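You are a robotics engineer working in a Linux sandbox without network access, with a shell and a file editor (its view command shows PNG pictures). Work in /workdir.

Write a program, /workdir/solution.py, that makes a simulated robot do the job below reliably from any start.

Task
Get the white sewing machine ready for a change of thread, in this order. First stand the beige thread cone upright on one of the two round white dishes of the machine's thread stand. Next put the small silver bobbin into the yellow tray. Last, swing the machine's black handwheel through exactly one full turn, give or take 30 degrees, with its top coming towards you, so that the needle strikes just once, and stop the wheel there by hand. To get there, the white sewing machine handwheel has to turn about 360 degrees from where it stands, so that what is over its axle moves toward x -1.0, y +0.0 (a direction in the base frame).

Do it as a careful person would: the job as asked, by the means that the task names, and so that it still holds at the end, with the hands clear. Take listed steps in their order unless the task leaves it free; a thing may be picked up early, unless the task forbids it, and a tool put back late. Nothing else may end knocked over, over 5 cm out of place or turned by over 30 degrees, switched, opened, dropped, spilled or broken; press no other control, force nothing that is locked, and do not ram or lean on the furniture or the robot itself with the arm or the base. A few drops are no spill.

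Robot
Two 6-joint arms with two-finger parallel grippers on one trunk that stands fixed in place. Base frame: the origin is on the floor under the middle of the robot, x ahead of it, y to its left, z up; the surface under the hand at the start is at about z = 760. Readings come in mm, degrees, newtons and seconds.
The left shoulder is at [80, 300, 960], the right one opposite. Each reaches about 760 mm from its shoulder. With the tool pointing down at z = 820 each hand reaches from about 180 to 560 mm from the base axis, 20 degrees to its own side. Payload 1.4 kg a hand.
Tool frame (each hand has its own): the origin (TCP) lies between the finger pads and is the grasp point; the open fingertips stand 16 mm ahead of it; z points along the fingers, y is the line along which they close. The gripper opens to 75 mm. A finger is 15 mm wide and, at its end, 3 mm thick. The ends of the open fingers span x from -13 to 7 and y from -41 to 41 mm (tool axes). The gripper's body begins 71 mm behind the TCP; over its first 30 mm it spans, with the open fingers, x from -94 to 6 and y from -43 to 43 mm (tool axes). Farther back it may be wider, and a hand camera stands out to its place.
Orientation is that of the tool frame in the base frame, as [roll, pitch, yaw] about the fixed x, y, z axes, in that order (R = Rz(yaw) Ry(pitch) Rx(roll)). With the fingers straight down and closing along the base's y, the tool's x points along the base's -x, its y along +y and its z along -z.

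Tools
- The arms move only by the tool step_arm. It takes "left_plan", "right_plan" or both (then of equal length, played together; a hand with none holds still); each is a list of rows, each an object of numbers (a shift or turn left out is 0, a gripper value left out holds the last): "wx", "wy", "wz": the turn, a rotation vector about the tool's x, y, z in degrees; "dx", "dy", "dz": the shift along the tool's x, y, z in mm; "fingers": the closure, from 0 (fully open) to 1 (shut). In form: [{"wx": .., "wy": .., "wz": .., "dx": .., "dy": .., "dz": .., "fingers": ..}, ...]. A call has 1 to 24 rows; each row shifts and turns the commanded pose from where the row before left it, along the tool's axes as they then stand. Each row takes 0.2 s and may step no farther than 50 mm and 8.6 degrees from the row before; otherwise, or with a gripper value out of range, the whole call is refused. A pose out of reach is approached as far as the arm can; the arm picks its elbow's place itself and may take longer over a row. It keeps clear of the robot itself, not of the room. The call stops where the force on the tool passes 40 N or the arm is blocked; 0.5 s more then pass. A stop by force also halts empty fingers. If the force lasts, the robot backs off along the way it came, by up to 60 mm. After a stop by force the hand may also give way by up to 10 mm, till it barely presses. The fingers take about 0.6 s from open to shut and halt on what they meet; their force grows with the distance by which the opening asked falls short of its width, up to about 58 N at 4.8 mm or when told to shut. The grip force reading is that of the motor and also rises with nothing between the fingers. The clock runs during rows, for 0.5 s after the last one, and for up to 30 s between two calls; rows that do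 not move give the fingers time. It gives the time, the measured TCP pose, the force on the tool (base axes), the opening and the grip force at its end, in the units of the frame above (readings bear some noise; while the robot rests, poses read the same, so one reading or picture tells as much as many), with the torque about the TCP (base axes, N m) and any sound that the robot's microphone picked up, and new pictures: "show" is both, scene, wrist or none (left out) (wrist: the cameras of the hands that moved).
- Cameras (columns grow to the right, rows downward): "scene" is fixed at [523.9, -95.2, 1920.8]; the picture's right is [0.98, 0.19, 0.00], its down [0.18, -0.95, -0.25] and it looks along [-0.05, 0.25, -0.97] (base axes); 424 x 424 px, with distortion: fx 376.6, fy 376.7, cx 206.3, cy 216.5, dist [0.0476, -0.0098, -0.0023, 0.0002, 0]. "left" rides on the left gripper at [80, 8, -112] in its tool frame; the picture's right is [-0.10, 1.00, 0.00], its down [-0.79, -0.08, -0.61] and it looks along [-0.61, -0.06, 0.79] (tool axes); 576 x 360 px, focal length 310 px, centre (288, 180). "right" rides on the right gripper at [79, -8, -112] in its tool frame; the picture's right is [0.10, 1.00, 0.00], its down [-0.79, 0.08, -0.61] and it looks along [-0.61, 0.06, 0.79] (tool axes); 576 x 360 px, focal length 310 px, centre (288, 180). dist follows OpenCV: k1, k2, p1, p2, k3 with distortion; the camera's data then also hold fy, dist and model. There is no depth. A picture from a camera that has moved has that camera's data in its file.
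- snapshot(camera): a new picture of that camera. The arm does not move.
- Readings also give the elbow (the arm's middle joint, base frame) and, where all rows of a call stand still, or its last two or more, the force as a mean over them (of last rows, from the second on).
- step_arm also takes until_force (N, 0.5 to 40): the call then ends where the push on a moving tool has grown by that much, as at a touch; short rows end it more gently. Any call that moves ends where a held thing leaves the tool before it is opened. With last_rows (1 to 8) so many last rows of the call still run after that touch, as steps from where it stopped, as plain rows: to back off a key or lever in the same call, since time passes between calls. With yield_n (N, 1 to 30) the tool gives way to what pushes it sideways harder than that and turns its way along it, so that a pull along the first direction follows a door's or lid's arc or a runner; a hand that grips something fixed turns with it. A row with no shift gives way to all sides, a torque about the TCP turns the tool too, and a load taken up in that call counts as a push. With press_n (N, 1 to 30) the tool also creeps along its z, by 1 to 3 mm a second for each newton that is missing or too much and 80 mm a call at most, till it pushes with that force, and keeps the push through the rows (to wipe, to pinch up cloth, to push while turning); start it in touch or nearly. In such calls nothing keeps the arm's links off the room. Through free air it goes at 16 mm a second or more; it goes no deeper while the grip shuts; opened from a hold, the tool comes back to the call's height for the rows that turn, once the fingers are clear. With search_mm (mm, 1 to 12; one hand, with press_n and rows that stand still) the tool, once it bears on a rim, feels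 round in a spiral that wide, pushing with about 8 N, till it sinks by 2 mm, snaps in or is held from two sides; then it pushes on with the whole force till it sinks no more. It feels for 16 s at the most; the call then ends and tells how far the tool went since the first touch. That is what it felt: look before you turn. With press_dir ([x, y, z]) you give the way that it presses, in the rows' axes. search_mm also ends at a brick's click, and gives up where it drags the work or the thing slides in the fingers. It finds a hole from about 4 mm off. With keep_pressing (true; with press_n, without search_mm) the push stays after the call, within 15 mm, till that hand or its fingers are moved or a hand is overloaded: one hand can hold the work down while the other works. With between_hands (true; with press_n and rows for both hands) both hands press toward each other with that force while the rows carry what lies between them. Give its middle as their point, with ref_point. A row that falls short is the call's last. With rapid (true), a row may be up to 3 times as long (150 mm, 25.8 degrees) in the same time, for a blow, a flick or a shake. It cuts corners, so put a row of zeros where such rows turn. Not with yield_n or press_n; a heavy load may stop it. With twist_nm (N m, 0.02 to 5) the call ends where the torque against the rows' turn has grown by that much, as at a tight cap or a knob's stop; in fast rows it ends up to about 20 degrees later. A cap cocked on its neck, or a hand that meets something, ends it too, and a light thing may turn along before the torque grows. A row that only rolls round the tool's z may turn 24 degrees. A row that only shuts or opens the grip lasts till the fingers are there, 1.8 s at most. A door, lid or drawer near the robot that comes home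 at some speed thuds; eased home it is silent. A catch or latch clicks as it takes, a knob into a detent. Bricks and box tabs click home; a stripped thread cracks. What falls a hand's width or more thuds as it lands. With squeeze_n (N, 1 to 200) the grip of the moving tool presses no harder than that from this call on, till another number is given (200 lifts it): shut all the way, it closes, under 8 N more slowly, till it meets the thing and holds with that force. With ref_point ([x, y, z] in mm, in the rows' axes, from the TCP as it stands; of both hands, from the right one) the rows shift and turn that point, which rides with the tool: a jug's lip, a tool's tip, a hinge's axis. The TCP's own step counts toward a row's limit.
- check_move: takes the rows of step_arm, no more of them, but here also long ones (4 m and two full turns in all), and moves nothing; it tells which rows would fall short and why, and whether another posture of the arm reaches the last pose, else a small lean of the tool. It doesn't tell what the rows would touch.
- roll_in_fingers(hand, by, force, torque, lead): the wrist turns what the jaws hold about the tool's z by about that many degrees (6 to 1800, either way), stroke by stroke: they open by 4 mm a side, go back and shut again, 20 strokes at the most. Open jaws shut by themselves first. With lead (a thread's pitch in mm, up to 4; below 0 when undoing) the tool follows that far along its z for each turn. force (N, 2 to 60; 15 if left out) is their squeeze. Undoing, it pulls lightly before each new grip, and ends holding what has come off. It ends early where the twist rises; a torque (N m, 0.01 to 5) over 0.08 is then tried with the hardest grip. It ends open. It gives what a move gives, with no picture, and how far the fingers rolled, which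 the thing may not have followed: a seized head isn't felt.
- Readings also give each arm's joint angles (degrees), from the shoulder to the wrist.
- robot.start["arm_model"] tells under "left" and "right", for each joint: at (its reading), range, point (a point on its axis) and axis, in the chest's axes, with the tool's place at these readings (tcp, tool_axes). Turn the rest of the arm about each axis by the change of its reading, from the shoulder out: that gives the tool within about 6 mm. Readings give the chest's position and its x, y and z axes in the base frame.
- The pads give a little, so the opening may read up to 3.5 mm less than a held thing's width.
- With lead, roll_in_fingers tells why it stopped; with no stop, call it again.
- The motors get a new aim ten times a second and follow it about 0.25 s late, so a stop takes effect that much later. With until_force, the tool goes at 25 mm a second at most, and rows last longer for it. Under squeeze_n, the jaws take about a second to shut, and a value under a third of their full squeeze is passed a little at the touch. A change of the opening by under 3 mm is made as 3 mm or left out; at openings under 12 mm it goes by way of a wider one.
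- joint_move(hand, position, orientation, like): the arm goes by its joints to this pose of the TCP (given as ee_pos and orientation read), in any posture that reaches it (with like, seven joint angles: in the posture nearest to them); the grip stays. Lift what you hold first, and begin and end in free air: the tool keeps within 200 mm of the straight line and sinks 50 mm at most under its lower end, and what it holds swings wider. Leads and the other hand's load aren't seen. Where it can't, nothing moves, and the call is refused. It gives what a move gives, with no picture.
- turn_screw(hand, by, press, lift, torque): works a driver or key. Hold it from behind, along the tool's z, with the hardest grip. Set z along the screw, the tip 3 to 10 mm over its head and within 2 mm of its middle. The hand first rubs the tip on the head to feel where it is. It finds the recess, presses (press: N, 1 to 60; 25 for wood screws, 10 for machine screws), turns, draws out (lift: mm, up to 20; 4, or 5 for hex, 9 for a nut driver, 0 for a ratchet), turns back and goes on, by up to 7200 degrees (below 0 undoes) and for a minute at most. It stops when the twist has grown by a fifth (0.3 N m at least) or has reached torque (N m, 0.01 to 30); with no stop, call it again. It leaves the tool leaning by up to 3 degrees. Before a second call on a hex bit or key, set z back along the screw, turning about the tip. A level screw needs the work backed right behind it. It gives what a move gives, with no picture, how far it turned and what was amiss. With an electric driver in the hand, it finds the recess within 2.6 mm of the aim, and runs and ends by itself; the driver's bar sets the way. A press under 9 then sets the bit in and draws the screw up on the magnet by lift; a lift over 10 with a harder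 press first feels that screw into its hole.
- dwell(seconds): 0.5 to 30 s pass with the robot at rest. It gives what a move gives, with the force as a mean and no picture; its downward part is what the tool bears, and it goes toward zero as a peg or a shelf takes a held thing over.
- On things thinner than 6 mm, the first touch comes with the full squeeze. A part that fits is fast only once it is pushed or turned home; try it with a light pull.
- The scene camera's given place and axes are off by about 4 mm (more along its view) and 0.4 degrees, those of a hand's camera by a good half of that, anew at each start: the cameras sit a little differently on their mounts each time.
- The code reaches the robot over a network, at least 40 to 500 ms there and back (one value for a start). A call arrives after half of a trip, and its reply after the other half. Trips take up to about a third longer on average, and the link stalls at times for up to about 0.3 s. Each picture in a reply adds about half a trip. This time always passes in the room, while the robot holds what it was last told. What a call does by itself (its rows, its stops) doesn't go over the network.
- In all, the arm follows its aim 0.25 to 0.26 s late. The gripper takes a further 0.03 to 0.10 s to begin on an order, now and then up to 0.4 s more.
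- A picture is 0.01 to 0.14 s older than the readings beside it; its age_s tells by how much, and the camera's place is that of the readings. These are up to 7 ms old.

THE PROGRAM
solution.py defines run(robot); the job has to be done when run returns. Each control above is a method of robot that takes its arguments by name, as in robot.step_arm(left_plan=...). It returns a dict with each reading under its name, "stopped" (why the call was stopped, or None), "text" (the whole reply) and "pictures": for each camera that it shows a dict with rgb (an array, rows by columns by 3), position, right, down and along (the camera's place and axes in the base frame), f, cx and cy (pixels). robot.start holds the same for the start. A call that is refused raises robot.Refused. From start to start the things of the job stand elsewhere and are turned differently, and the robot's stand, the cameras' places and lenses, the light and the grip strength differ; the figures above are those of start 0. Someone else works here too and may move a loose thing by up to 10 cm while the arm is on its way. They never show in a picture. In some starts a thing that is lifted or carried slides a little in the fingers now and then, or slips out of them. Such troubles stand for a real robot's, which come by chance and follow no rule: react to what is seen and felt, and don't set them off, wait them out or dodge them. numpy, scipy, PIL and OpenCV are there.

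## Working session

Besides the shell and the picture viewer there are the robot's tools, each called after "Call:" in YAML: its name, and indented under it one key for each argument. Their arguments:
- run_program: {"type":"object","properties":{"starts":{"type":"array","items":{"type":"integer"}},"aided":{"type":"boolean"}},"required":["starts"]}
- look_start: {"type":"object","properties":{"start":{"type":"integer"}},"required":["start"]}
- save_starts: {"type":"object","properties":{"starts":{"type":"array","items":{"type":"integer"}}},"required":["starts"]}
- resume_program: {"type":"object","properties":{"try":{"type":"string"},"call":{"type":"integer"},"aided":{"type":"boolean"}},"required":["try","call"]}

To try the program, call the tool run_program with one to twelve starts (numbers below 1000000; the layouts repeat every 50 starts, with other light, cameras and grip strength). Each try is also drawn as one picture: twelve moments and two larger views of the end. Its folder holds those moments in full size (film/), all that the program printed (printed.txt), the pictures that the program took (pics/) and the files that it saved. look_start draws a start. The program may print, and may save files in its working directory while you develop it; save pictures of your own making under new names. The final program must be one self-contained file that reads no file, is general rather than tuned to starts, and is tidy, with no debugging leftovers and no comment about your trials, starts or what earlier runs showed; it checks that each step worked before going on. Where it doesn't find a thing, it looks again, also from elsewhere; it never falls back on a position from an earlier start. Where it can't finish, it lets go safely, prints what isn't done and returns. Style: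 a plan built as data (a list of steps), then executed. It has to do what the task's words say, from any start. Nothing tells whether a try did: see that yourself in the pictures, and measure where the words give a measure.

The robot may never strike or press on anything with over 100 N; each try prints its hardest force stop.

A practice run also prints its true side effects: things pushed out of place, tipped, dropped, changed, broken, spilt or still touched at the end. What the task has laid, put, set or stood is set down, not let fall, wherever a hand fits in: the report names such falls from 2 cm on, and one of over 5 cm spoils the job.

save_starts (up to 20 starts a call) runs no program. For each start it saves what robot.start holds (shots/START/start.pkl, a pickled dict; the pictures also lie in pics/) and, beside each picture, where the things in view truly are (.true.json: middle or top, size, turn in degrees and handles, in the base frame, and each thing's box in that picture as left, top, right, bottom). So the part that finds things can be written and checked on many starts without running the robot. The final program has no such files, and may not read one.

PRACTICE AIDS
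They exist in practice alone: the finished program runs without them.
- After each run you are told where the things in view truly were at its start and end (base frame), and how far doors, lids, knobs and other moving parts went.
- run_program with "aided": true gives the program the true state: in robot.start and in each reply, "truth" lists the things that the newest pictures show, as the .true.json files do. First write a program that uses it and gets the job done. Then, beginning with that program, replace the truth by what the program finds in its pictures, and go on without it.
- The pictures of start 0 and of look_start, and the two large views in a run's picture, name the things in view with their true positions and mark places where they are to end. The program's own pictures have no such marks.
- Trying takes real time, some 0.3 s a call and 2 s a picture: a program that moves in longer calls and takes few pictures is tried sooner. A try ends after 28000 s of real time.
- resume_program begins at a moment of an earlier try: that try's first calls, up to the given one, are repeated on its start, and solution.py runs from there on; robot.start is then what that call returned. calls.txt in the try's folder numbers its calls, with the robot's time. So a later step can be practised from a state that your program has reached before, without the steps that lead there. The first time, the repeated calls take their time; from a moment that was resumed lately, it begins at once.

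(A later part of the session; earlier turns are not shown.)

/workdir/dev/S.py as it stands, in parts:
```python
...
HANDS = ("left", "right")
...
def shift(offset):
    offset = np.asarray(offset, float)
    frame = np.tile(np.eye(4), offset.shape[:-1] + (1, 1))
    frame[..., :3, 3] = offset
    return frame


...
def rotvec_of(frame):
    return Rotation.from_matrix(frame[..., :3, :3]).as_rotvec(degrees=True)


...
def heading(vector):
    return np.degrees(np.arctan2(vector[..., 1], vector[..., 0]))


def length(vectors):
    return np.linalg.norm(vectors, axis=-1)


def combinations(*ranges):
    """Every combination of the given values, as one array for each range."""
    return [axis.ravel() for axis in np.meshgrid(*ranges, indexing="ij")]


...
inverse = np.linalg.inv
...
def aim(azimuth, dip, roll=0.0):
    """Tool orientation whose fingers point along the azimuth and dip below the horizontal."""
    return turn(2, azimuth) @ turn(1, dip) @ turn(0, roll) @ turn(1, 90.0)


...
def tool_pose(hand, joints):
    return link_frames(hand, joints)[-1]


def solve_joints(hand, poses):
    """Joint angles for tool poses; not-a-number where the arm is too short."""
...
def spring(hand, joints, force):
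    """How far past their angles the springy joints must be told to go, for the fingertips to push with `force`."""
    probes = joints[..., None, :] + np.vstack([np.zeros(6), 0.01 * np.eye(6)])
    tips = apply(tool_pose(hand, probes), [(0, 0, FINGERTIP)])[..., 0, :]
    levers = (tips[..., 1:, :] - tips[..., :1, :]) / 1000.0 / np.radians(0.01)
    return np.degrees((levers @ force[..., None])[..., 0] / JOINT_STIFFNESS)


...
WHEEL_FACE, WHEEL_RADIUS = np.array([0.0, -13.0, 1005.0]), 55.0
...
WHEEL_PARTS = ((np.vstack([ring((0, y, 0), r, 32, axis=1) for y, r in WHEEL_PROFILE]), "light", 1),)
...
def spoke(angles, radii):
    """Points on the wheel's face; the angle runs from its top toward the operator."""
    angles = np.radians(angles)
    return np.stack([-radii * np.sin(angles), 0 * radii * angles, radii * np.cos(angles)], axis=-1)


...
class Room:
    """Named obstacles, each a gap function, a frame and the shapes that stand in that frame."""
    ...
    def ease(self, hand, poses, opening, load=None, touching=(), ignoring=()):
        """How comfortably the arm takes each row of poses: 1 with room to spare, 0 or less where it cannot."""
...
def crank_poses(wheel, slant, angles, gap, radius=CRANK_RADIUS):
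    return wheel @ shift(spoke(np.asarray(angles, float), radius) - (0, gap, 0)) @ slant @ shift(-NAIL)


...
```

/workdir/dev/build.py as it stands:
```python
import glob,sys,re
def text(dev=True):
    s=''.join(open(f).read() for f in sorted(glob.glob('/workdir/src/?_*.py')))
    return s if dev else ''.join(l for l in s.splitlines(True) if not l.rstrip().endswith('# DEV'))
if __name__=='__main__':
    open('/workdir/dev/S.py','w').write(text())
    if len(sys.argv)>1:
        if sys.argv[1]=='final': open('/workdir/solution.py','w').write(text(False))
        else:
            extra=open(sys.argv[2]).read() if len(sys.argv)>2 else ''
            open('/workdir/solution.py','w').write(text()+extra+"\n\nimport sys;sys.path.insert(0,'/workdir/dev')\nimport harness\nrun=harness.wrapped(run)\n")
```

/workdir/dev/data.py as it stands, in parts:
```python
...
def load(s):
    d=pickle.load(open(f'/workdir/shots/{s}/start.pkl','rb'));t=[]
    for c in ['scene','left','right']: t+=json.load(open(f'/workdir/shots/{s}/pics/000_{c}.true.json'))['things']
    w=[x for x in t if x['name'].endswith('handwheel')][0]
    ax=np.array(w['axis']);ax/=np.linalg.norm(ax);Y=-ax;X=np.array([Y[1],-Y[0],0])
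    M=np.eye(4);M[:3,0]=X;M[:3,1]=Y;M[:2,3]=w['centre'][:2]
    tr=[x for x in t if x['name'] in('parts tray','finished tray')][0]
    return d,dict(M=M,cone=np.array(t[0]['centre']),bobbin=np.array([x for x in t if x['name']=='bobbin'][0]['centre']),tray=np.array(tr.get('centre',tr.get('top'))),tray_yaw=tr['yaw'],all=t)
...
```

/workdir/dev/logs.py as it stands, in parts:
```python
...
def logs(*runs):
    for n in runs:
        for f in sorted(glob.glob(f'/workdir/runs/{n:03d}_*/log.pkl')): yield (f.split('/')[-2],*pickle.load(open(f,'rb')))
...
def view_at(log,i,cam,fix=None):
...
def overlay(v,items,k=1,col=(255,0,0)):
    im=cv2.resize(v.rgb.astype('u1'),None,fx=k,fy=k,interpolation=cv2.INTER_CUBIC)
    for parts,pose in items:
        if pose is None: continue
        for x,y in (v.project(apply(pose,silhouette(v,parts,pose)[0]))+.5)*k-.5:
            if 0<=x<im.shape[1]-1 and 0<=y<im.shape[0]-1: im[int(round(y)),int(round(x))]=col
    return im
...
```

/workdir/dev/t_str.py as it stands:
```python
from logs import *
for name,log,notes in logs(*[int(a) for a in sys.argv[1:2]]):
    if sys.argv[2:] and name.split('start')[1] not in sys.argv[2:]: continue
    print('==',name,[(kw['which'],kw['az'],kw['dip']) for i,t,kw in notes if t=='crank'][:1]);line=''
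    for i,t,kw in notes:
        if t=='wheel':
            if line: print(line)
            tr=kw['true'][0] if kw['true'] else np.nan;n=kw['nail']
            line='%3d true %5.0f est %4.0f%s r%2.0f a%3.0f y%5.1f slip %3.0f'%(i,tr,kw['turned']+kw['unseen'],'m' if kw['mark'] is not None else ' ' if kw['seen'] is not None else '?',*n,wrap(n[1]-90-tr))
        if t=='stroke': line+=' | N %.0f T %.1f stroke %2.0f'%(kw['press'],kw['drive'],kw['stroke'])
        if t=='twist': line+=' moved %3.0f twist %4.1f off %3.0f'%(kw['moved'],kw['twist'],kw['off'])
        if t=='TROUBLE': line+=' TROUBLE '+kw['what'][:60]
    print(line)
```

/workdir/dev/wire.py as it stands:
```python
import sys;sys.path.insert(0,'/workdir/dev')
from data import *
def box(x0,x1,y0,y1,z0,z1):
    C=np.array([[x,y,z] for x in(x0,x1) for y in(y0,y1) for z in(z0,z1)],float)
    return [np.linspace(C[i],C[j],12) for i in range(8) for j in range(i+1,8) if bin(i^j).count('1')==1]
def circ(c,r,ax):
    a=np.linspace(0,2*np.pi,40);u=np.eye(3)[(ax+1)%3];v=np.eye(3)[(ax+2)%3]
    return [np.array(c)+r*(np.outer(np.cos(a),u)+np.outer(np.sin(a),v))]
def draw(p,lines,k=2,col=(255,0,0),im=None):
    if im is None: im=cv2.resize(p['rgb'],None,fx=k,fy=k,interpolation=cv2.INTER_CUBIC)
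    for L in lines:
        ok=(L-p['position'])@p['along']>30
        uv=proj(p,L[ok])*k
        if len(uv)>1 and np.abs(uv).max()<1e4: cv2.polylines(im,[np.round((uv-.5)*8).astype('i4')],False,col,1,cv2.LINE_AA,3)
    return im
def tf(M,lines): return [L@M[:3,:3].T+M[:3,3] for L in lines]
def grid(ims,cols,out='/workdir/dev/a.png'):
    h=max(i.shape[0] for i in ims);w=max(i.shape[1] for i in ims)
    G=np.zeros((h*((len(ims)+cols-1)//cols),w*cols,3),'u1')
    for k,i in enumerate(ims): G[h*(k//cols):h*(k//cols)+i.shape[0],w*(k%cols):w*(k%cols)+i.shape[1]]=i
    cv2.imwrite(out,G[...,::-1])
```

Call:
run_program:
  starts: [3,31,72,20]
  aided: true

```text
start 3: the program ran to its end; ended at 101 s after 57 calls; force stops 0; side effects: none; picture: runs/022_start3/film.png
truly, at the start (base frame, mm): thread cone middle [559.0, 17.0, 853.0], turned 39.0 degrees; white sewing machine thread stand top [765.0, 80.0, 966.0], turned -90.0 degrees; bobbin middle [373.0, 164.0, 785.0], turned -171.0 degrees; finished tray top [325.0, 267.0, 783.0], turned 90.0 degrees; white sewing machine handwheel middle [535.0, 251.0, 1005.0], turned to -0.0 degrees (shut 0.0, open 360.0); parts tray middle [325.0, 267.0, 789.0], turned 90.0 degrees; oil can middle [500.0, -300.0, 853.0], turned 130.0 degrees; thread cone middle [380.0, -170.0, 845.0], turned 177.0 degrees; white sewing machine reverse lever middle [457.0, 348.0, 855.0], turned to 0.0 degrees (shut 0.0, open 30.0); white sewing machine stitch dial middle [465.0, 335.0, 930.0], turned to 90.0 degrees (shut 0.0, open 180.0); notepad middle [420.0, -440.0, 764.0], turned 100.0 degrees; seam tape roll middle [550.0, -180.0, 766.0], turned 90.0 degrees; white sewing machine table power switch middle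 [275.0, 170.0, 685.0], turned to 0.0 degrees (shut 0.0, open 90.0); thread cone middle [680.0, -320.0, 833.0], turned -179.0 degrees; thread cone middle [700.0, -200.0, 833.0], turned 27.0 degrees; white sewing machine bobbin cover middle [535.0, 553.0, 799.0], slid to 0.0 (shut 0.0, open 70.0)
truly, at the end (base frame, mm): thread cone middle [559.0, 17.0, 853.0], turned 39.0 degrees; white sewing machine thread stand top [765.0, 80.0, 966.0], turned -90.0 degrees; bobbin middle [373.0, 164.0, 785.0], turned -171.0 degrees; finished tray top [325.0, 267.0, 783.0], turned 90.0 degrees; white sewing machine handwheel middle [535.0, 251.0, 1005.0], turned to 355.3 degrees (shut 0.0, open 360.0); white sewing machine stitch dial middle [465.0, 335.0, 930.0], turned to 90.0 degrees (shut 0.0, open 180.0); white sewing machine reverse lever middle [457.0, 348.0, 855.0], turned to 0.0 degrees (shut 0.0, open 30.0); parts tray middle [325.0, 267.0, 789.0], turned 90.0 degrees; thread cone middle [380.0, -170.0, 845.0], turned 177.0 degrees; oil can middle [500.0, -300.0, 853.0], turned 130.0 degrees; notepad middle [420.0, -440.0, 764.0], turned 100.0 degrees; white sewing machine table power switch middle [275.0, 170.0, 685.0], turned to 0.0 degrees (shut 0.0, open 90.0); seam tape roll middle [550.0, -180.0, 766.0], turned 90.0 degrees; white sewing machine bobbin cover middle [535.0, 553.0, 799.0], slid to 0.0 (shut 0.0, open 70.0)
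truly, parts that move: white sewing machine handwheel turns from 0 (shut) to 360 (open) degrees: -0 at the start, -0 to 355.3 on the way, 355.3 at the end; white sewing machine reverse lever turns from 0 (shut) to 30 (open) degrees: 0 at the start, 0 to 0 on the way, 0 at the end; white sewing machine stitch dial turns from 0 (shut) to 180 (open) degrees: 90 at the start, 90 to 90 on the way, 90 at the end; white sewing machine table power switch turns from 0 (shut) to 90 (open) degrees: 0 at the start, 0 to 0 on the way, 0 at the end; white sewing machine bobbin cover slides from 0 (shut) to 70 (open) mm: 0 at the start, 0 to 0 on the way, 0 at the end
stopped in row 7 (right hand): the arm was blocked (hand on something outside); the commanded pose is now the measured one
stopped in row 24 (right hand): the arm was blocked (hand on something outside); the commanded pose is now the measured one
stopped in row 6 (right hand): the arm was blocked (hand on something outside); the commanded pose is now the measured one
Done.

start 31: the program ran to its end; ended at 114 s after 59 calls; force stops 0; side effects: none; picture: runs/022_start31/film.png
truly, at the start (base frame, mm): thread cone middle [566.0, -251.0, 853.0], turned -92.0 degrees; white sewing machine thread stand top [739.0, -343.0, 966.0], turned -135.0 degrees; bobbin middle [460.0, -114.0, 785.0], turned 99.0 degrees; finished tray top [581.0, 112.0, 783.0], turned -131.0 degrees; white sewing machine handwheel middle [697.0, -60.0, 1005.0], turned to -0.0 degrees (shut 0.0, open 360.0); seam tape roll middle [403.0, -375.0, 766.0], turned 45.0 degrees; oil can middle [283.0, -425.0, 853.0], turned 85.0 degrees; thread cone middle [495.0, -495.0, 833.0], turned -18.0 degrees; cross screwdriver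 middle [569.0, -449.0, 772.0], turned 135.0 degrees; thread cone middle [396.0, -566.0, 833.0], turned 136.0 degrees; parts tray middle [581.0, 112.0, 789.0], turned -131.0 degrees; white sewing machine table power switch middle [456.0, 67.0, 685.0], turned to 0.0 degrees (shut 0.0, open 90.0); notepad middle [127.0, -467.0, 764.0], turned 55.0 degrees; thread cone middle [615.0, -615.0, 845.0], turned 172.0 degrees; white sewing machine reverse lever middle [711.0, 64.0, 855.0], turned to 0.0 degrees (shut 0.0, open 30.0); white sewing machine stitch dial middle [707.0, 50.0, 930.0], turned to 90.0 degrees (shut 0.0, open 180.0)
truly, at the end (base frame, mm): thread cone middle [566.0, -251.0, 853.0], turned -92.0 degrees; white sewing machine thread stand top [739.0, -343.0, 966.0], turned -135.0 degrees; bobbin middle [460.0, -114.0, 785.0], turned 99.0 degrees; finished tray top [581.0, 112.0, 783.0], turned -131.0 degrees; white sewing machine handwheel middle [697.0, -60.0, 1005.0], turned to 355.6 degrees (shut 0.0, open 360.0); thread cone middle [290.0, -247.0, 845.0], turned 132.0 degrees; oil can middle [283.0, -425.0, 853.0], turned 85.0 degrees; seam tape roll middle [403.0, -375.0, 766.0], turned 45.0 degrees; notepad middle [127.0, -467.0, 764.0], turned 55.0 degrees; thread cone middle [396.0, -566.0, 833.0], turned 136.0 degrees; thread cone middle [495.0, -495.0, 833.0], turned -18.0 degrees; cross screwdriver middle [569.0, -449.0, 772.0], turned 135.0 degrees; tape measure middle [290.0, -700.0, 793.0], turned 75.0 degrees
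truly, parts that move: white sewing machine handwheel turns from 0 (shut) to 360 (open) degrees: -0 at the start, -0 to 355.6 on the way, 355.6 at the end; white sewing machine table power switch turns from 0 (shut) to 90 (open) degrees: 0 at the start, 0 to 0 on the way, 0 at the end; white sewing machine reverse lever turns from 0 (shut) to 30 (open) degrees: 0 at the start, 0 to 0 on the way, 0 at the end; white sewing machine stitch dial turns from 0 (shut) to 180 (open) degrees: 90 at the start, 90 to 90 on the way, 90 at the end
Done.

start 72: the program ran to its end; ended at 76 s after 64 calls; force stops 0; side effects: none; picture: runs/022_start72/film.png
truly, at the start (base frame, mm): thread cone middle [562.0, 156.0, 853.0], turned 107.0 degrees; white sewing machine thread stand top [765.0, 180.0, 966.0], turned -90.0 degrees; bobbin middle [377.0, 136.0, 785.0], turned 162.0 degrees; white sewing machine handwheel middle [535.0, 351.0, 1005.0], turned to -0.0 degrees (shut 0.0, open 360.0); notepad middle [420.0, -340.0, 764.0], turned 100.0 degrees; white sewing machine stitch dial middle [465.0, 435.0, 930.0], turned to 90.0 degrees (shut 0.0, open 180.0); white sewing machine reverse lever middle [457.0, 448.0, 855.0], turned to 0.0 degrees (shut 0.0, open 30.0); oil can middle [500.0, -200.0, 853.0], turned 130.0 degrees; parts tray middle [330.0, 457.0, 789.0], turned -83.0 degrees; thread cone middle [380.0, -70.0, 845.0], turned 177.0 degrees; seam tape roll middle [550.0, -80.0, 766.0], turned 90.0 degrees; thread cone middle [680.0, -220.0, 833.0], turned -179.0 degrees; tape measure middle [700.0, -390.0, 793.0], turned 120.0 degrees; thread cone middle [700.0, -100.0, 833.0], turned 27.0 degrees; white sewing machine bobbin cover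 middle [535.0, 653.0, 799.0], slid to 0.0 (shut 0.0, open 70.0); cardboard core middle [560.0, -580.0, 660.0], turned 90.0 degrees
truly, at the end (base frame, mm): thread cone middle [562.0, 156.0, 853.0], turned 107.0 degrees; white sewing machine thread stand top [765.0, 180.0, 966.0], turned -90.0 degrees; bobbin middle [377.0, 136.0, 785.0], turned 162.0 degrees; white sewing machine handwheel middle [535.0, 351.0, 1005.0], turned to 350.8 degrees (shut 0.0, open 360.0); white sewing machine stitch dial middle [465.0, 435.0, 930.0], turned to 90.0 degrees (shut 0.0, open 180.0); parts tray middle [330.0, 457.0, 789.0], turned -83.0 degrees; notepad middle [420.0, -340.0, 764.0], turned 100.0 degrees; oil can middle [500.0, -200.0, 853.0], turned 130.0 degrees; thread cone middle [380.0, -70.0, 845.0], turned 177.0 degrees
truly, parts that move: white sewing machine handwheel turns from 0 (shut) to 360 (open) degrees: -0 at the start, -0.9 to 350.8 on the way, 350.8 at the end; white sewing machine stitch dial turns from 0 (shut) to 180 (open) degrees: 90 at the start, 90 to 90 on the way, 90 at the end; white sewing machine reverse lever turns from 0 (shut) to 30 (open) degrees: 0 at the start, 0 to 0 on the way, 0 at the end; white sewing machine bobbin cover slides from 0 (shut) to 70 (open) mm: 0 at the start, 0 to 0 on the way, 0 at the end
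Done.

start 20: the program ran to its end; ended at 106 s after 76 calls; force stops 0; side effects: none; picture: runs/022_start20/film.png
truly, at the start (base frame, mm): thread cone middle [599.0, -98.0, 853.0], turned -155.0 degrees; white sewing machine thread stand top [715.0, -70.0, 966.0], turned -90.0 degrees; bobbin middle [264.0, 8.0, 785.0], turned 2.0 degrees; finished tray top [283.0, 175.0, 783.0], turned 65.0 degrees; white sewing machine handwheel middle [485.0, 101.0, 1005.0], turned to -0.0 degrees (shut 0.0, open 360.0); thread cone middle [330.0, -320.0, 845.0], turned 177.0 degrees; oil can middle [450.0, -450.0, 853.0], turned 130.0 degrees; seam tape roll middle [500.0, -330.0, 766.0], turned 90.0 degrees; white sewing machine bobbin cover middle [485.0, 403.0, 799.0], slid to 0.0 (shut 0.0, open 70.0); white sewing machine reverse lever middle [407.0, 198.0, 855.0], turned to 0.0 degrees (shut 0.0, open 30.0); parts tray middle [283.0, 175.0, 789.0], turned 65.0 degrees; white sewing machine presser foot middle [493.0, 510.0, 831.0], slid to -0.0 (shut 0.0, open 18.0); thread cone middle [650.0, -350.0, 833.0], turned 27.0 degrees; thread cone middle [630.0, -470.0, 833.0], turned -179.0 degrees; cross screwdriver middle [670.0, -265.0, 772.0], turned -180.0 degrees; notepad middle [370.0, -590.0, 764.0], turned 100.0 degrees
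truly, at the end (base frame, mm): thread cone middle [599.0, -98.0, 853.0], turned -155.0 degrees; white sewing machine thread stand top [715.0, -70.0, 966.0], turned -90.0 degrees; bobbin middle [264.0, 8.0, 785.0], turned 2.0 degrees; finished tray top [283.0, 175.0, 783.0], turned 65.0 degrees; white sewing machine handwheel middle [485.0, 101.0, 1005.0], turned to 359.4 degrees (shut 0.0, open 360.0); thread cone middle [330.0, -320.0, 845.0], turned 177.0 degrees; white sewing machine reverse lever middle [407.0, 198.0, 855.0], turned to 0.0 degrees (shut 0.0, open 30.0); oil can middle [450.0, -450.0, 853.0], turned 130.0 degrees; parts tray middle [283.0, 175.0, 789.0], turned 65.0 degrees; white sewing machine bobbin cover middle [485.0, 403.0, 799.0], slid to 0.0 (shut 0.0, open 70.0); white sewing machine presser foot middle [493.0, 510.0, 831.0], slid to -0.0 (shut 0.0, open 18.0); seam tape roll middle [500.0, -330.0, 766.0], turned 90.0 degrees; notepad middle [370.0, -590.0, 764.0], turned 100.0 degrees; thread cone middle [650.0, -350.0, 833.0], turned 27.0 degrees; thread cone middle [630.0, -470.0, 833.0], turned -179.0 degrees
truly, parts that move: white sewing machine handwheel turns from 0 (shut) to 360 (open) degrees: -0 at the start, -0.2 to 359.4 on the way, 359.4 at the end; white sewing machine bobbin cover slides from 0 (shut) to 70 (open) mm: 0 at the start, 0 to 0 on the way, 0 at the end; white sewing machine reverse lever turns from 0 (shut) to 30 (open) degrees: 0 at the start, 0 to 0 on the way, 0 at the end; white sewing machine presser foot slides from 0 (shut) to 18 (open) mm: -0 at the start, -0 to -0 on the way, -0 at the end; white sewing machine stitch dial turns from 0 (shut) to 180 (open) degrees: 90 at the start, 90 to 90 on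 the way, 90 at the end
turn the handwheel once: the fingertips have slid off the wheel
Done.
```

```bash
cd /workdir/dev; python t_str.py 22
```

```text
== 022_start20 [('right', np.float64(105.0), np.float64(0.0))]
 10 true    -0 est    0m r22 a109 y-71.5 slip  19
 13 true    -0 est    0? r38 a 90 y-19.5 slip  -0
 16 true     0 est    0? r40 a 81 y -5.6 slip  -9 | N 9 T 2.0 stroke 25 moved  14 twist  1.6 off  22
 18 true    12 est   13m r44 a 92 y -6.7 slip -10 | N 9 T 2.5 stroke 25 moved  22 twist  1.4 off  19
 20 true    36 est   41m r43 a113 y -5.5 slip -12 | N 9 T 2.6 stroke 25 moved  26 twist  1.8 off  17
 22 true    62 est   67? r43 a139 y -5.4 slip -13 | N 9 T 2.5 stroke 25 moved  29 twist  2.7 off  19
 24 true    91 est   96  r40 a171 y-12.4 slip -10 | N 9 T 2.3 stroke 25 moved  31 twist  3.6 off  23
 26 true   120 est  128  r45 a198 y-20.2 slip -11 | N 9 T 2.1 stroke 25 moved  33 twist  3.1 off  25
 28 true   154 est  161  r48 a235 y-28.8 slip  -9 | N 9 T 1.8 stroke 25 moved  28 twist  3.5 off  29
 30 true   184 est  189  r43 a267 y-20.2 slip  -7 | N 9 T 1.6 stroke 25 moved   8 twist  4.2 off  38
 32 true   190 est  197? r42 a275 y-19.8 slip  -4 | N 9 T 2.3 stroke 25 moved  17 twist  4.1 off  38
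 34 true   206 est  214  r41 a290 y -2.4 slip  -6 | N 9 T 2.7 stroke 25 moved  17 twist  5.0 off  39
 36 true   223 est  231  r44 a308 y -1.3 slip  -5 | N 9 T 3.0 stroke 25 moved  19 twist  4.7 off  40
 38 true   244 est  250  r49 a327 y -2.0 slip  -7 | N 9 T 3.2 stroke 25 moved  24 twist  4.4 off  38
 40 true   273 est  273  r55 a352 y  3.5 slip -11 TROUBLE the fingertips have slid off the wheel
 50 true   274 est  272m r24 a114 y-72.6 slip 110
 53 true   274 est  272? r38 a  4 y-20.8 slip  -0
 56 true   274 est  272  r44 a  8 y -2.9 slip   4 | N 9 T 2.0 stroke 25 moved  19 twist  3.4 off  30
 58 true   296 est  291  r41 a 27 y -7.5 slip   1 | N 9 T 2.2 stroke 25 moved  27 twist  1.9 off  26
 60 true   330 est  328m r38 a 54 y -7.1 slip  -6 | N 9 T 2.1 stroke 19 moved  12 twist  2.0 off  27
 62 true   343 est  342m r36 a 66 y -7.6 slip  -7 | N 9 T 2.4 stroke 11 moved   2 twist  2.1 off  28
 64 true   345 est  344m r36 a 68 y -7.3 slip  -7 | N 9 T 2.8 stroke 10 moved   5 twist  2.4 off  27
 66 true   353 est  349m r36 a 72 y -8.5 slip -11 | N 9 T 2.9 stroke  7 moved   8 twist  1.8 off  26
 68 true   359 est  357? r35 a 80 y -8.4 slip  -9
 73 true   359 est  360m r39 a 84 y-69.5 slip  -5
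== 022_start3 [('right', np.float64(55.0), np.float64(5.0))]
  8 true    -0 est    0m r53 a 95 y-79.3 slip   5
 11 true    -0 est    3m r34 a 93 y-16.8 slip   3
 14 true     1 est    8m r32 a 95 y -2.5 slip   4 | N 9 T 2.0 stroke 25 moved  15 twist  6.7 off  44
 16 true    13 est   22m r32 a106 y -2.9 slip   3 | N 9 T 2.4 stroke 25 moved  19 twist  6.5 off  40
 18 true    29 est   39m r29 a125 y  0.2 slip   6 | N 9 T 2.6 stroke 25 moved  19 twist  5.9 off  33
 20 true    44 est   53m r32 a139 y -1.9 slip   5 | N 9 T 2.9 stroke 25 moved  22 twist  6.0 off  33
 22 true    64 est   75? r33 a161 y -2.1 slip   7 | N 9 T 3.0 stroke 25 moved  21 twist  7.2 off  40
 24 true    83 est   96? r33 a182 y -2.1 slip   9 | N 9 T 3.2 stroke 25 moved  21 twist  9.3 off  55
 26 true   102 est  117? r33 a203 y -2.4 slip  11 | N 9 T 3.3 stroke 25 moved  21 twist 11.4 off  69
 28 true   121 est  138  r33 a213 y-11.7 slip   2 | N 9 T 3.5 stroke 25 moved  49 twist 10.7 off  66
 30 true   165 est  187  r29 a262 y -5.1 slip   7 | N 9 T 2.5 stroke 25 moved  10 twist 12.4 off  83
 32 true   172 est  197  r29 a263 y -6.6 slip   1 | N 9 T 3.1 stroke 25 moved   6 twist 13.5 off  92
 34 true   177 est  203  r28 a271 y -5.7 slip   5 | N 9 T 3.9 stroke 25 moved  -5 twist  0.0 off   0
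 36 true   186 est  199  r27 a270 y -6.4 slip  -7 | N 9 T 5.1 stroke 25 moved  14 twist  0.0 off   0
 38 true   206 est  213  r26 a285 y -6.3 slip -11 | N 9 T 5.5 stroke 25 moved  33 twist  0.0 off   0
 41 true   242 est  234m r28 a317 y -5.9 slip -15 | N 9 T 5.2 stroke 25 moved  38 twist 12.2 off  88
 44 true   275 est  268m r34 a346 y -6.3 slip -19 | N 9 T 4.6 stroke 25 moved  29 twist 12.2 off  86
 46 true   309 est  307m r36 a 15 y -7.4 slip -25 | N 9 T 4.5 stroke 25 moved  37 twist 11.3 off  79
 48 true   354 est  355m r36 a 51 y -6.7 slip -34
 54 true   355 est  355m r42 a 87 y-65.9 slip   1
== 022_start31 [('right', np.float64(65.0), np.float64(15.0))]
  7 true    -0 est    0m r43 a 88 y-77.8 slip  -2
 10 true    -0 est    0m r39 a 87 y-18.1 slip  -3
 13 true     2 est    2m r39 a 89 y -2.2 slip  -3 | N 9 T 2.0 stroke 25 moved  11 twist  5.3 off  24
 15 true    10 est   10m r38 a 98 y -2.1 slip  -2 | N 9 T 2.5 stroke 25 moved  14 twist  4.1 off  19
 17 true    24 est   24m r38 a112 y -2.2 slip  -1 | N 9 T 3.0 stroke 25 moved  18 twist  3.8 off  15
 19 true    40 est   40m r39 a130 y -1.5 slip  -0 | N 9 T 3.3 stroke 25 moved  19 twist  4.2 off  18
 21 true    58 est   61m r31 a155 y  4.5 slip   8 | N 9 T 3.5 stroke 25 moved  18 twist  7.2 off  38
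 23 true    70 est   70m r32 a171 y  7.6 slip  11 | N 9 T 3.8 stroke 25 moved  23 twist  9.5 off  51
 25 true    86 est   82m r35 a180 y -1.6 slip   5 | N 9 T 3.9 stroke 25 moved  42 twist  8.9 off  50
 27 true   120 est  124  r31 a224 y -1.3 slip  14 | N 9 T 3.3 stroke 25 moved  36 twist 12.7 off  71
 29 true   152 est  160  r31 a259 y -1.1 slip  17 | N 9 T 2.8 stroke 25 moved  12 twist 13.3 off  80
 31 true   162 est  171  r31 a270 y -1.0 slip  17 | N 9 T 3.3 stroke 25 moved   6 twist 14.2 off  88
 33 true   168 est  178  r31 a275 y -1.3 slip  17 | N 9 T 4.1 stroke 25 moved  18 twist 15.0 off  91
 35 true   184 est  196  r32 a293 y -2.0 slip  19 | N 9 T 4.4 stroke 25 moved  18 twist 14.6 off  89
 37 true   201 est  197m r32 a309 y -2.1 slip  18 | N 9 T 4.7 stroke 25 moved  22 twist 14.0 off  83
 39 true   222 est  216m r32 a331 y -3.1 slip  19 | N 9 T 4.8 stroke 25 moved  25 twist 12.8 off  75
 41 true   246 est  241m r33 a355 y -4.0 slip  20 | N 9 T 4.8 stroke 25 moved  43 twist 10.6 off  60
 43 true   287 est  285m r33 a 38 y -4.3 slip  21 | N 9 T 4.1 stroke 25 moved  52 twist  6.7 off  40
 45 true   333 est  332m r39 a 87 y -2.3 slip  24 | N 9 T 3.0 stroke 17 moved  13 twist  4.7 off  27
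 47 true   345 est  345m r40 a100 y -2.0 slip  26 | N 9 T 3.1 stroke  9 moved   9 twist  4.6 off  24
 49 true   353 est  353m r40 a109 y -2.3 slip  26 | N 9 T 3.1 stroke  5 moved   2 twist  4.3 off  22
 51 true   355 est  355m r40 a111 y -1.6 slip  26
 57 true   356 est  355m r42 a 96 y-68.1 slip  10
== 022_start72 [('left', np.float64(60.0), np.float64(15.0))]
  7 true    -0 est    0m r32 a 97 y-72.6 slip   7
 10 true    -0 est    3m r37 a110 y-21.1 slip  20
 13 true    -1 est    9m r33 a112 y  7.4 slip  23 | N 9 T 2.0 stroke 25 moved  17 twist  6.7 off  31
 15 true    12 est   26? r35 a129 y  8.0 slip  27 | N 9 T 2.3 stroke 25 moved  19 twist  6.3 off  31
 17 true    29 est   40m r35 a143 y  6.3 slip  24 | N 9 T 2.6 stroke 25 moved  17 twist  6.7 off  32
 19 true    44 est   55m r37 a159 y  4.8 slip  25 | N 9 T 2.9 stroke 25 moved  18 twist  7.1 off  34
 21 true    61 est   73? r39 a178 y  4.9 slip  26 | N 9 T 3.1 stroke 25 moved  20 twist  8.4 off  39
 23 true    80 est   93? r42 a197 y  5.0 slip  27 | N 9 T 3.3 stroke 25 moved  25 twist  9.3 off  44
 25 true   105 est  118  r39 a217 y  5.0 slip  22 | N 9 T 3.4 stroke 25 moved  41 twist  9.6 off  45
 27 true   144 est  159  r39 a248 y  0.2 slip  15 | N 9 T 2.7 stroke 25 moved  31 twist 10.1 off  49
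 29 true   175 est  190  r37 a281 y  0.3 slip  17 | N 9 T 2.5 stroke 25 moved  18 twist 10.5 off  54
 31 true   190 est  186m r36 a299 y  0.9 slip  18 | N 9 T 2.8 stroke 25 moved  22 twist 10.9 off  53
 33 true   210 est  208? r35 a321 y  0.8 slip  20 | N 9 T 2.9 stroke 25 moved  21 twist 10.7 off  52
 35 true   229 est  224m r34 a344 y  2.8 slip  25 | N 9 T 3.1 stroke 25 moved  23 twist 11.0 off  48
 37 true   250 est  239m r38 a  1 y  7.2 slip  21 | N 9 T 3.1 stroke 25 moved  26 twist 10.5 off  46
 39 true   274 est  268m r36 a 34 y  3.6 slip  30 | N 9 T 3.1 stroke 25 moved  29 twist  8.4 off  40
 41 true   300 est  298m r36 a 65 y  1.9 slip  35 | N 9 T 2.9 stroke 25 moved  27 twist  7.4 off  35
 43 true   326 est  331m r29 a 84 y  7.3 slip  28 | N 9 T 2.9 stroke 17 moved  14 twist  7.5 off  35
 45 true   335 est  342m r28 a100 y  9.5 slip  35 | N 9 T 3.0 stroke 11 moved   9 twist  7.3 off  33
 47 true   342 est  351? r28 a109 y  9.6 slip  36 | N 9 T 3.1 stroke  6 moved   2 twist  7.2 off  33
 49 true   344 est  350m r27 a107 y 10.3 slip  33 | N 9 T 3.3 stroke  6 moved   3 twist  7.4 off  33
 51 true   345 est  354m r28 a109 y  8.1 slip  34 | N 9 T 3.4 stroke  5 moved   1 twist  7.3 off  33
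 53 true   346 est  354m r27 a110 y 10.1 slip  34 | N 9 T 3.6 stroke  5 moved   1 twist  7.2 off  33
 55 true   346 est  354m r29 a109 y  7.8 slip  33 | N 9 T 3.7 stroke  5 moved   5 twist  7.2 off  33
 57 true   350 est  358m r28 a115 y  9.6 slip  35
 62 true   351 est  351m r41 a 91 y-68.9 slip  10
```

```bash
cd /workdir/dev; python ../dev/build.py; cat > t_wr2.py <<'EOF'
from logs import *
P={}
for s in range(50):
    d,t=load(s);M=t['M'];P.setdefault((*M[:2,3].round(),round(heading(M[:3,0]))),[M]).append(s)
for k,(M,*ss) in P.items():
    if len(ss)<3 and ss!=[49]: continue
    room=Room(M);wheel=M@shift(WHEEL_FACE);print([int(x) for x in k],ss)
    AZ,DP=np.arange(45.,111,5),np.array([-10.,0,5,10,15])
    dips,az=combinations(DP,AZ);sl=aim(az,dips)
    A=np.arange(0,360,45.)
    for h in HANDS:
        poses=np.stack([crank_poses(wheel,sl,a,g,r) for a in A for g,r in((-12,52.),(60,37.))],1)
        e=room.ease(h,poses,0.,touching=('wheel','machine'))
        if not (e>0).any(): continue
        ps=np.stack([crank_poses(wheel,sl,a,0) for a in A],1);J=np.nan_to_num(solve_joints(h,ps))
        F=(np.array([0,9.,0])+spoke(A+90,5.))@wheel[:3,:3].T
        d=inverse(tool_pose(h,J))@tool_pose(h,J+spring(h,J,np.broadcast_to(F,J.shape[:-1]+(3,))))
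        tw=length(rotvec_of(d.reshape(-1,4,4))).reshape(-1,8).max(1)
        print('  ',h,' '*2,*['%8d'%a for a in AZ])
        for dp in DP: print('     %4d '%dp,*[('%4.1f/%.1f'%(t,x) if x>0 else ' '*8) for t,x in zip(tw[dips==dp],e[dips==dp])])
EOF
python t_wr2.py | cut -c1-330
```

```text
[535, 351, 0] [0, 16, 22, 24]
   left          45       50       55       60       65       70       75       80       85       90       95      100      105      110
      -10                                                                                                                               
        0  15.4/0.6 14.9/0.6 14.2/0.3 13.5/0.0                                                                                          
        5  15.5/0.5 15.0/0.7 14.3/0.4 13.8/0.2 13.1/0.0                                                                                 
       10  15.6/0.4 15.0/0.6 14.3/0.6 13.8/0.5 12.7/0.4                                                                                 
       15  15.6/0.3 15.0/0.4 14.3/0.6 13.7/0.7 12.7/0.6                                                                                 
[485, 101, 0] [1, 2, 5, 7, 12, 14, 18, 20, 21, 23, 26, 29, 30, 32, 34, 36, 39, 44, 46, 48]
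   right          45       50       55       60       65       70       75       80       85       90       95      100      105      110
      -10  15.3/0.1 15.0/0.1 14.7/0.1 14.4/0.1 13.9/0.1 13.3/0.1 12.6/0.1 11.8/0.0                                                      
        0  16.1/0.6 15.4/0.9 14.6/1.0 13.9/1.0 13.2/1.0 12.6/1.0 11.9/1.0 11.1/1.0 10.3/1.0  9.5/0.9  8.8/0.6  8.9/0.3                  
        5  16.6/0.5 15.9/0.7 15.2/0.9 14.5/1.0 13.8/1.0 13.0/1.0 12.3/1.0 11.7/1.0 11.0/1.0 10.5/0.9 10.1/0.6  9.9/0.4 10.0/0.1         
       10  17.0/0.4 16.4/0.6 15.8/0.8 15.1/0.9 14.4/1.0 13.8/1.0 13.2/1.0 12.6/1.0 12.1/1.0 11.7/1.0 11.4/0.8 11.3/0.6                  
       15  17.4/0.3 16.8/0.4 16.2/0.6 15.6/0.7 15.1/0.9 14.5/1.0 13.9/1.0 13.4/1.0 13.0/1.0 12.7/1.0 12.5/1.0                           
[535, 251, 0] [3, 25, 41, 42]
   left          45       50       55       60       65       70       75       80       85       90       95      100      105      110
      -10                                                                                                                               
        0  15.0/0.2                                                                                                                     
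        5  15.1/0.3 14.4/0.2                                                                                                            
       10  15.0/0.4 14.2/0.5                                                                                                            
       15  15.0/0.3 14.1/0.4 13.0/0.0                                                                                                   
   right          45       50       55       60       65       70       75       80       85       90       95      100      105      110
      -10  16.4/0.6 15.9/0.8 15.5/0.8 15.2/0.6 14.7/0.5 14.2/0.4                                                                        
        0  17.0/0.6 16.4/0.9 15.8/1.0 15.2/1.0 14.5/0.9 13.7/0.3                                                                        
        5  17.5/0.5 17.0/0.7 16.4/0.9 15.8/0.8 15.1/0.2                                                                                 
       10  17.9/0.4 17.5/0.4 16.9/0.1                                                                                                   
       15                                                                                                                               
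[535, 51, 0] [4, 9, 10, 11, 17, 19, 28, 33, 35, 37, 43, 47]
   right          45       50       55       60       65       70       75       80       85       90       95      100      105      110
      -10  15.7/0.2 15.4/0.2 15.1/0.2 14.6/0.2 14.0/0.2 13.4/0.1 12.6/0.1                                                               
        0  15.6/0.6 15.0/0.9 14.6/1.0 14.1/1.0 13.6/1.0 12.9/1.0 12.2/1.0 11.3/1.0 10.5/0.8  9.7/0.5  8.8/0.2                           
        5  16.0/0.5 15.3/0.7 14.6/0.9 13.9/1.0 13.3/1.0 12.7/1.0 12.2/1.0 11.5/1.0 10.9/0.8 10.2/0.6  9.8/0.3                           
       10  16.4/0.4 15.8/0.6 15.1/0.8 14.4/0.9 13.8/1.0 13.1/1.0 12.5/1.0 12.0/1.0 11.6/1.0 11.3/0.7                                    
       15  16.8/0.3 16.2/0.4 15.6/0.6 15.0/0.7 14.4/0.9 13.8/1.0 13.3/1.0 12.9/1.0 12.6/1.0 12.4/0.1                                    
[535, -49, 0] [6, 27, 40]
   right          45       50       55       60       65       70       75       80       85       90       95      100      105      110
      -10                                                                                                                               
        0  15.4/0.6 15.1/0.9 14.6/1.0 14.1/1.0 13.4/1.0 12.7/1.0 11.9/0.7 11.1/0.4 10.3/0.1                                             
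        5  15.2/0.5 14.9/0.7 14.5/0.9 14.0/1.0 13.3/1.0 12.7/1.0 12.2/0.8 11.6/0.5 11.0/0.3                                             
       10  15.1/0.4 14.7/0.6 14.3/0.8 13.8/0.9 13.3/1.0 12.9/1.0 12.4/0.9 11.8/0.7 11.3/0.5                                             
       15  15.4/0.3 14.8/0.4 14.2/0.6 13.8/0.7 13.4/0.9 13.0/1.0 12.5/1.0 12.1/0.9 12.0/0.8                                             
[697, -60, -45] [8, 31, 38, 45]
   right          45       50       55       60       65       70       75       80       85       90       95      100      105      110
      -10  15.9/0.6 15.5/0.6 15.0/0.3 14.4/0.1                                                                                          
        0  16.8/0.6 16.5/0.9 16.1/1.0 15.7/0.9 15.3/0.8 14.8/0.7 14.3/0.7 13.7/0.7 13.2/0.7 12.7/0.7 12.3/0.7 11.8/0.7 11.9/0.8 12.0/0.3
        5  17.5/0.5 17.2/0.7 16.9/0.9 16.5/1.0 16.1/1.0 15.6/1.0 15.2/1.0 14.7/1.0 14.2/1.0 13.7/1.0 13.3/1.0 12.8/1.0 12.9/0.8         
       10  18.1/0.4 17.9/0.6 17.6/0.8 17.2/0.9 16.8/1.0 16.4/1.0 16.0/1.0 15.5/1.0 15.1/1.0 14.6/1.0 14.2/1.0 13.8/0.8                  
       15  18.6/0.3 18.4/0.4 18.2/0.6 17.8/0.7 17.5/0.9 17.1/1.0 16.7/1.0 16.3/1.0 15.9/1.0 15.5/1.0 15.1/0.6                           
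[551, -535, -90] [49]
   right          45       50       55       60       65       70       75       80       85       90       95      100      105      110
      -10                                                                                                                               
        0  16.4/0.6 16.1/0.6 15.7/0.5 15.2/0.5 14.7/0.5 14.1/0.5 13.5/0.6 12.9/0.7 12.4/0.7 11.8/0.8 11.3/0.8 11.4/0.9 11.6/1.0 11.7/0.8
        5  17.2/0.5 16.9/0.7 16.5/0.7 16.0/0.6 15.5/0.6 15.0/0.7 14.4/0.7 13.9/0.8 13.3/0.9 12.8/1.0 12.4/1.0 12.4/1.0 12.5/1.0 12.6/0.9
       10  17.8/0.4 17.5/0.6 17.2/0.8 16.8/0.8 16.3/0.8 15.8/0.9 15.3/0.9 14.8/1.0 14.3/1.0 13.8/1.0 13.4/1.0 13.4/1.0 13.4/1.0 13.4/1.0
       15  18.3/0.3 18.1/0.4 17.8/0.6 17.4/0.7 17.0/0.9 16.5/1.0 16.0/1.0 15.6/1.0 15.1/1.0 14.7/1.0 14.4/1.0 14.4/1.0 14.3/1.0 14.3/1.0
```

```bash
cd /workdir/dev; cat > t_wv.py <<'EOF'
from logs import *
run=int(sys.argv[1]);ims=[]
want={}
for a in sys.argv[2:]:
    s,ii=a.split(':');want[s]=[int(x) for x in ii.split(',')]
for name,log,notes in logs(run):
    s=name.split('start')[1]
    for i,t,kw in notes:
        if t=='wheel' and i in want.get(s,[]):
            v,r=view_at(log,i,kw['hand'],kw['fixes'][kw['hand']])
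            im=overlay(v,[(WHEEL_PARTS,kw['seen'] if kw['seen'] is not None else kw['wheel'])],1,(0,255,0) if kw['seen'] is not None else (255,0,0))
            im[v.covered&(np.indices(v.covered.shape).sum(0)%8==0)]=(0,0,255)
            cv2.putText(im,f'{s}:{i}',(5,20),0,.6,(255,0,255),2);ims.append(im)
grid(ims,3)
EOF
python t_wv.py 22 20:10,13,16,28,40 3:22,26 72:15,21
```

```text
(no output)
```

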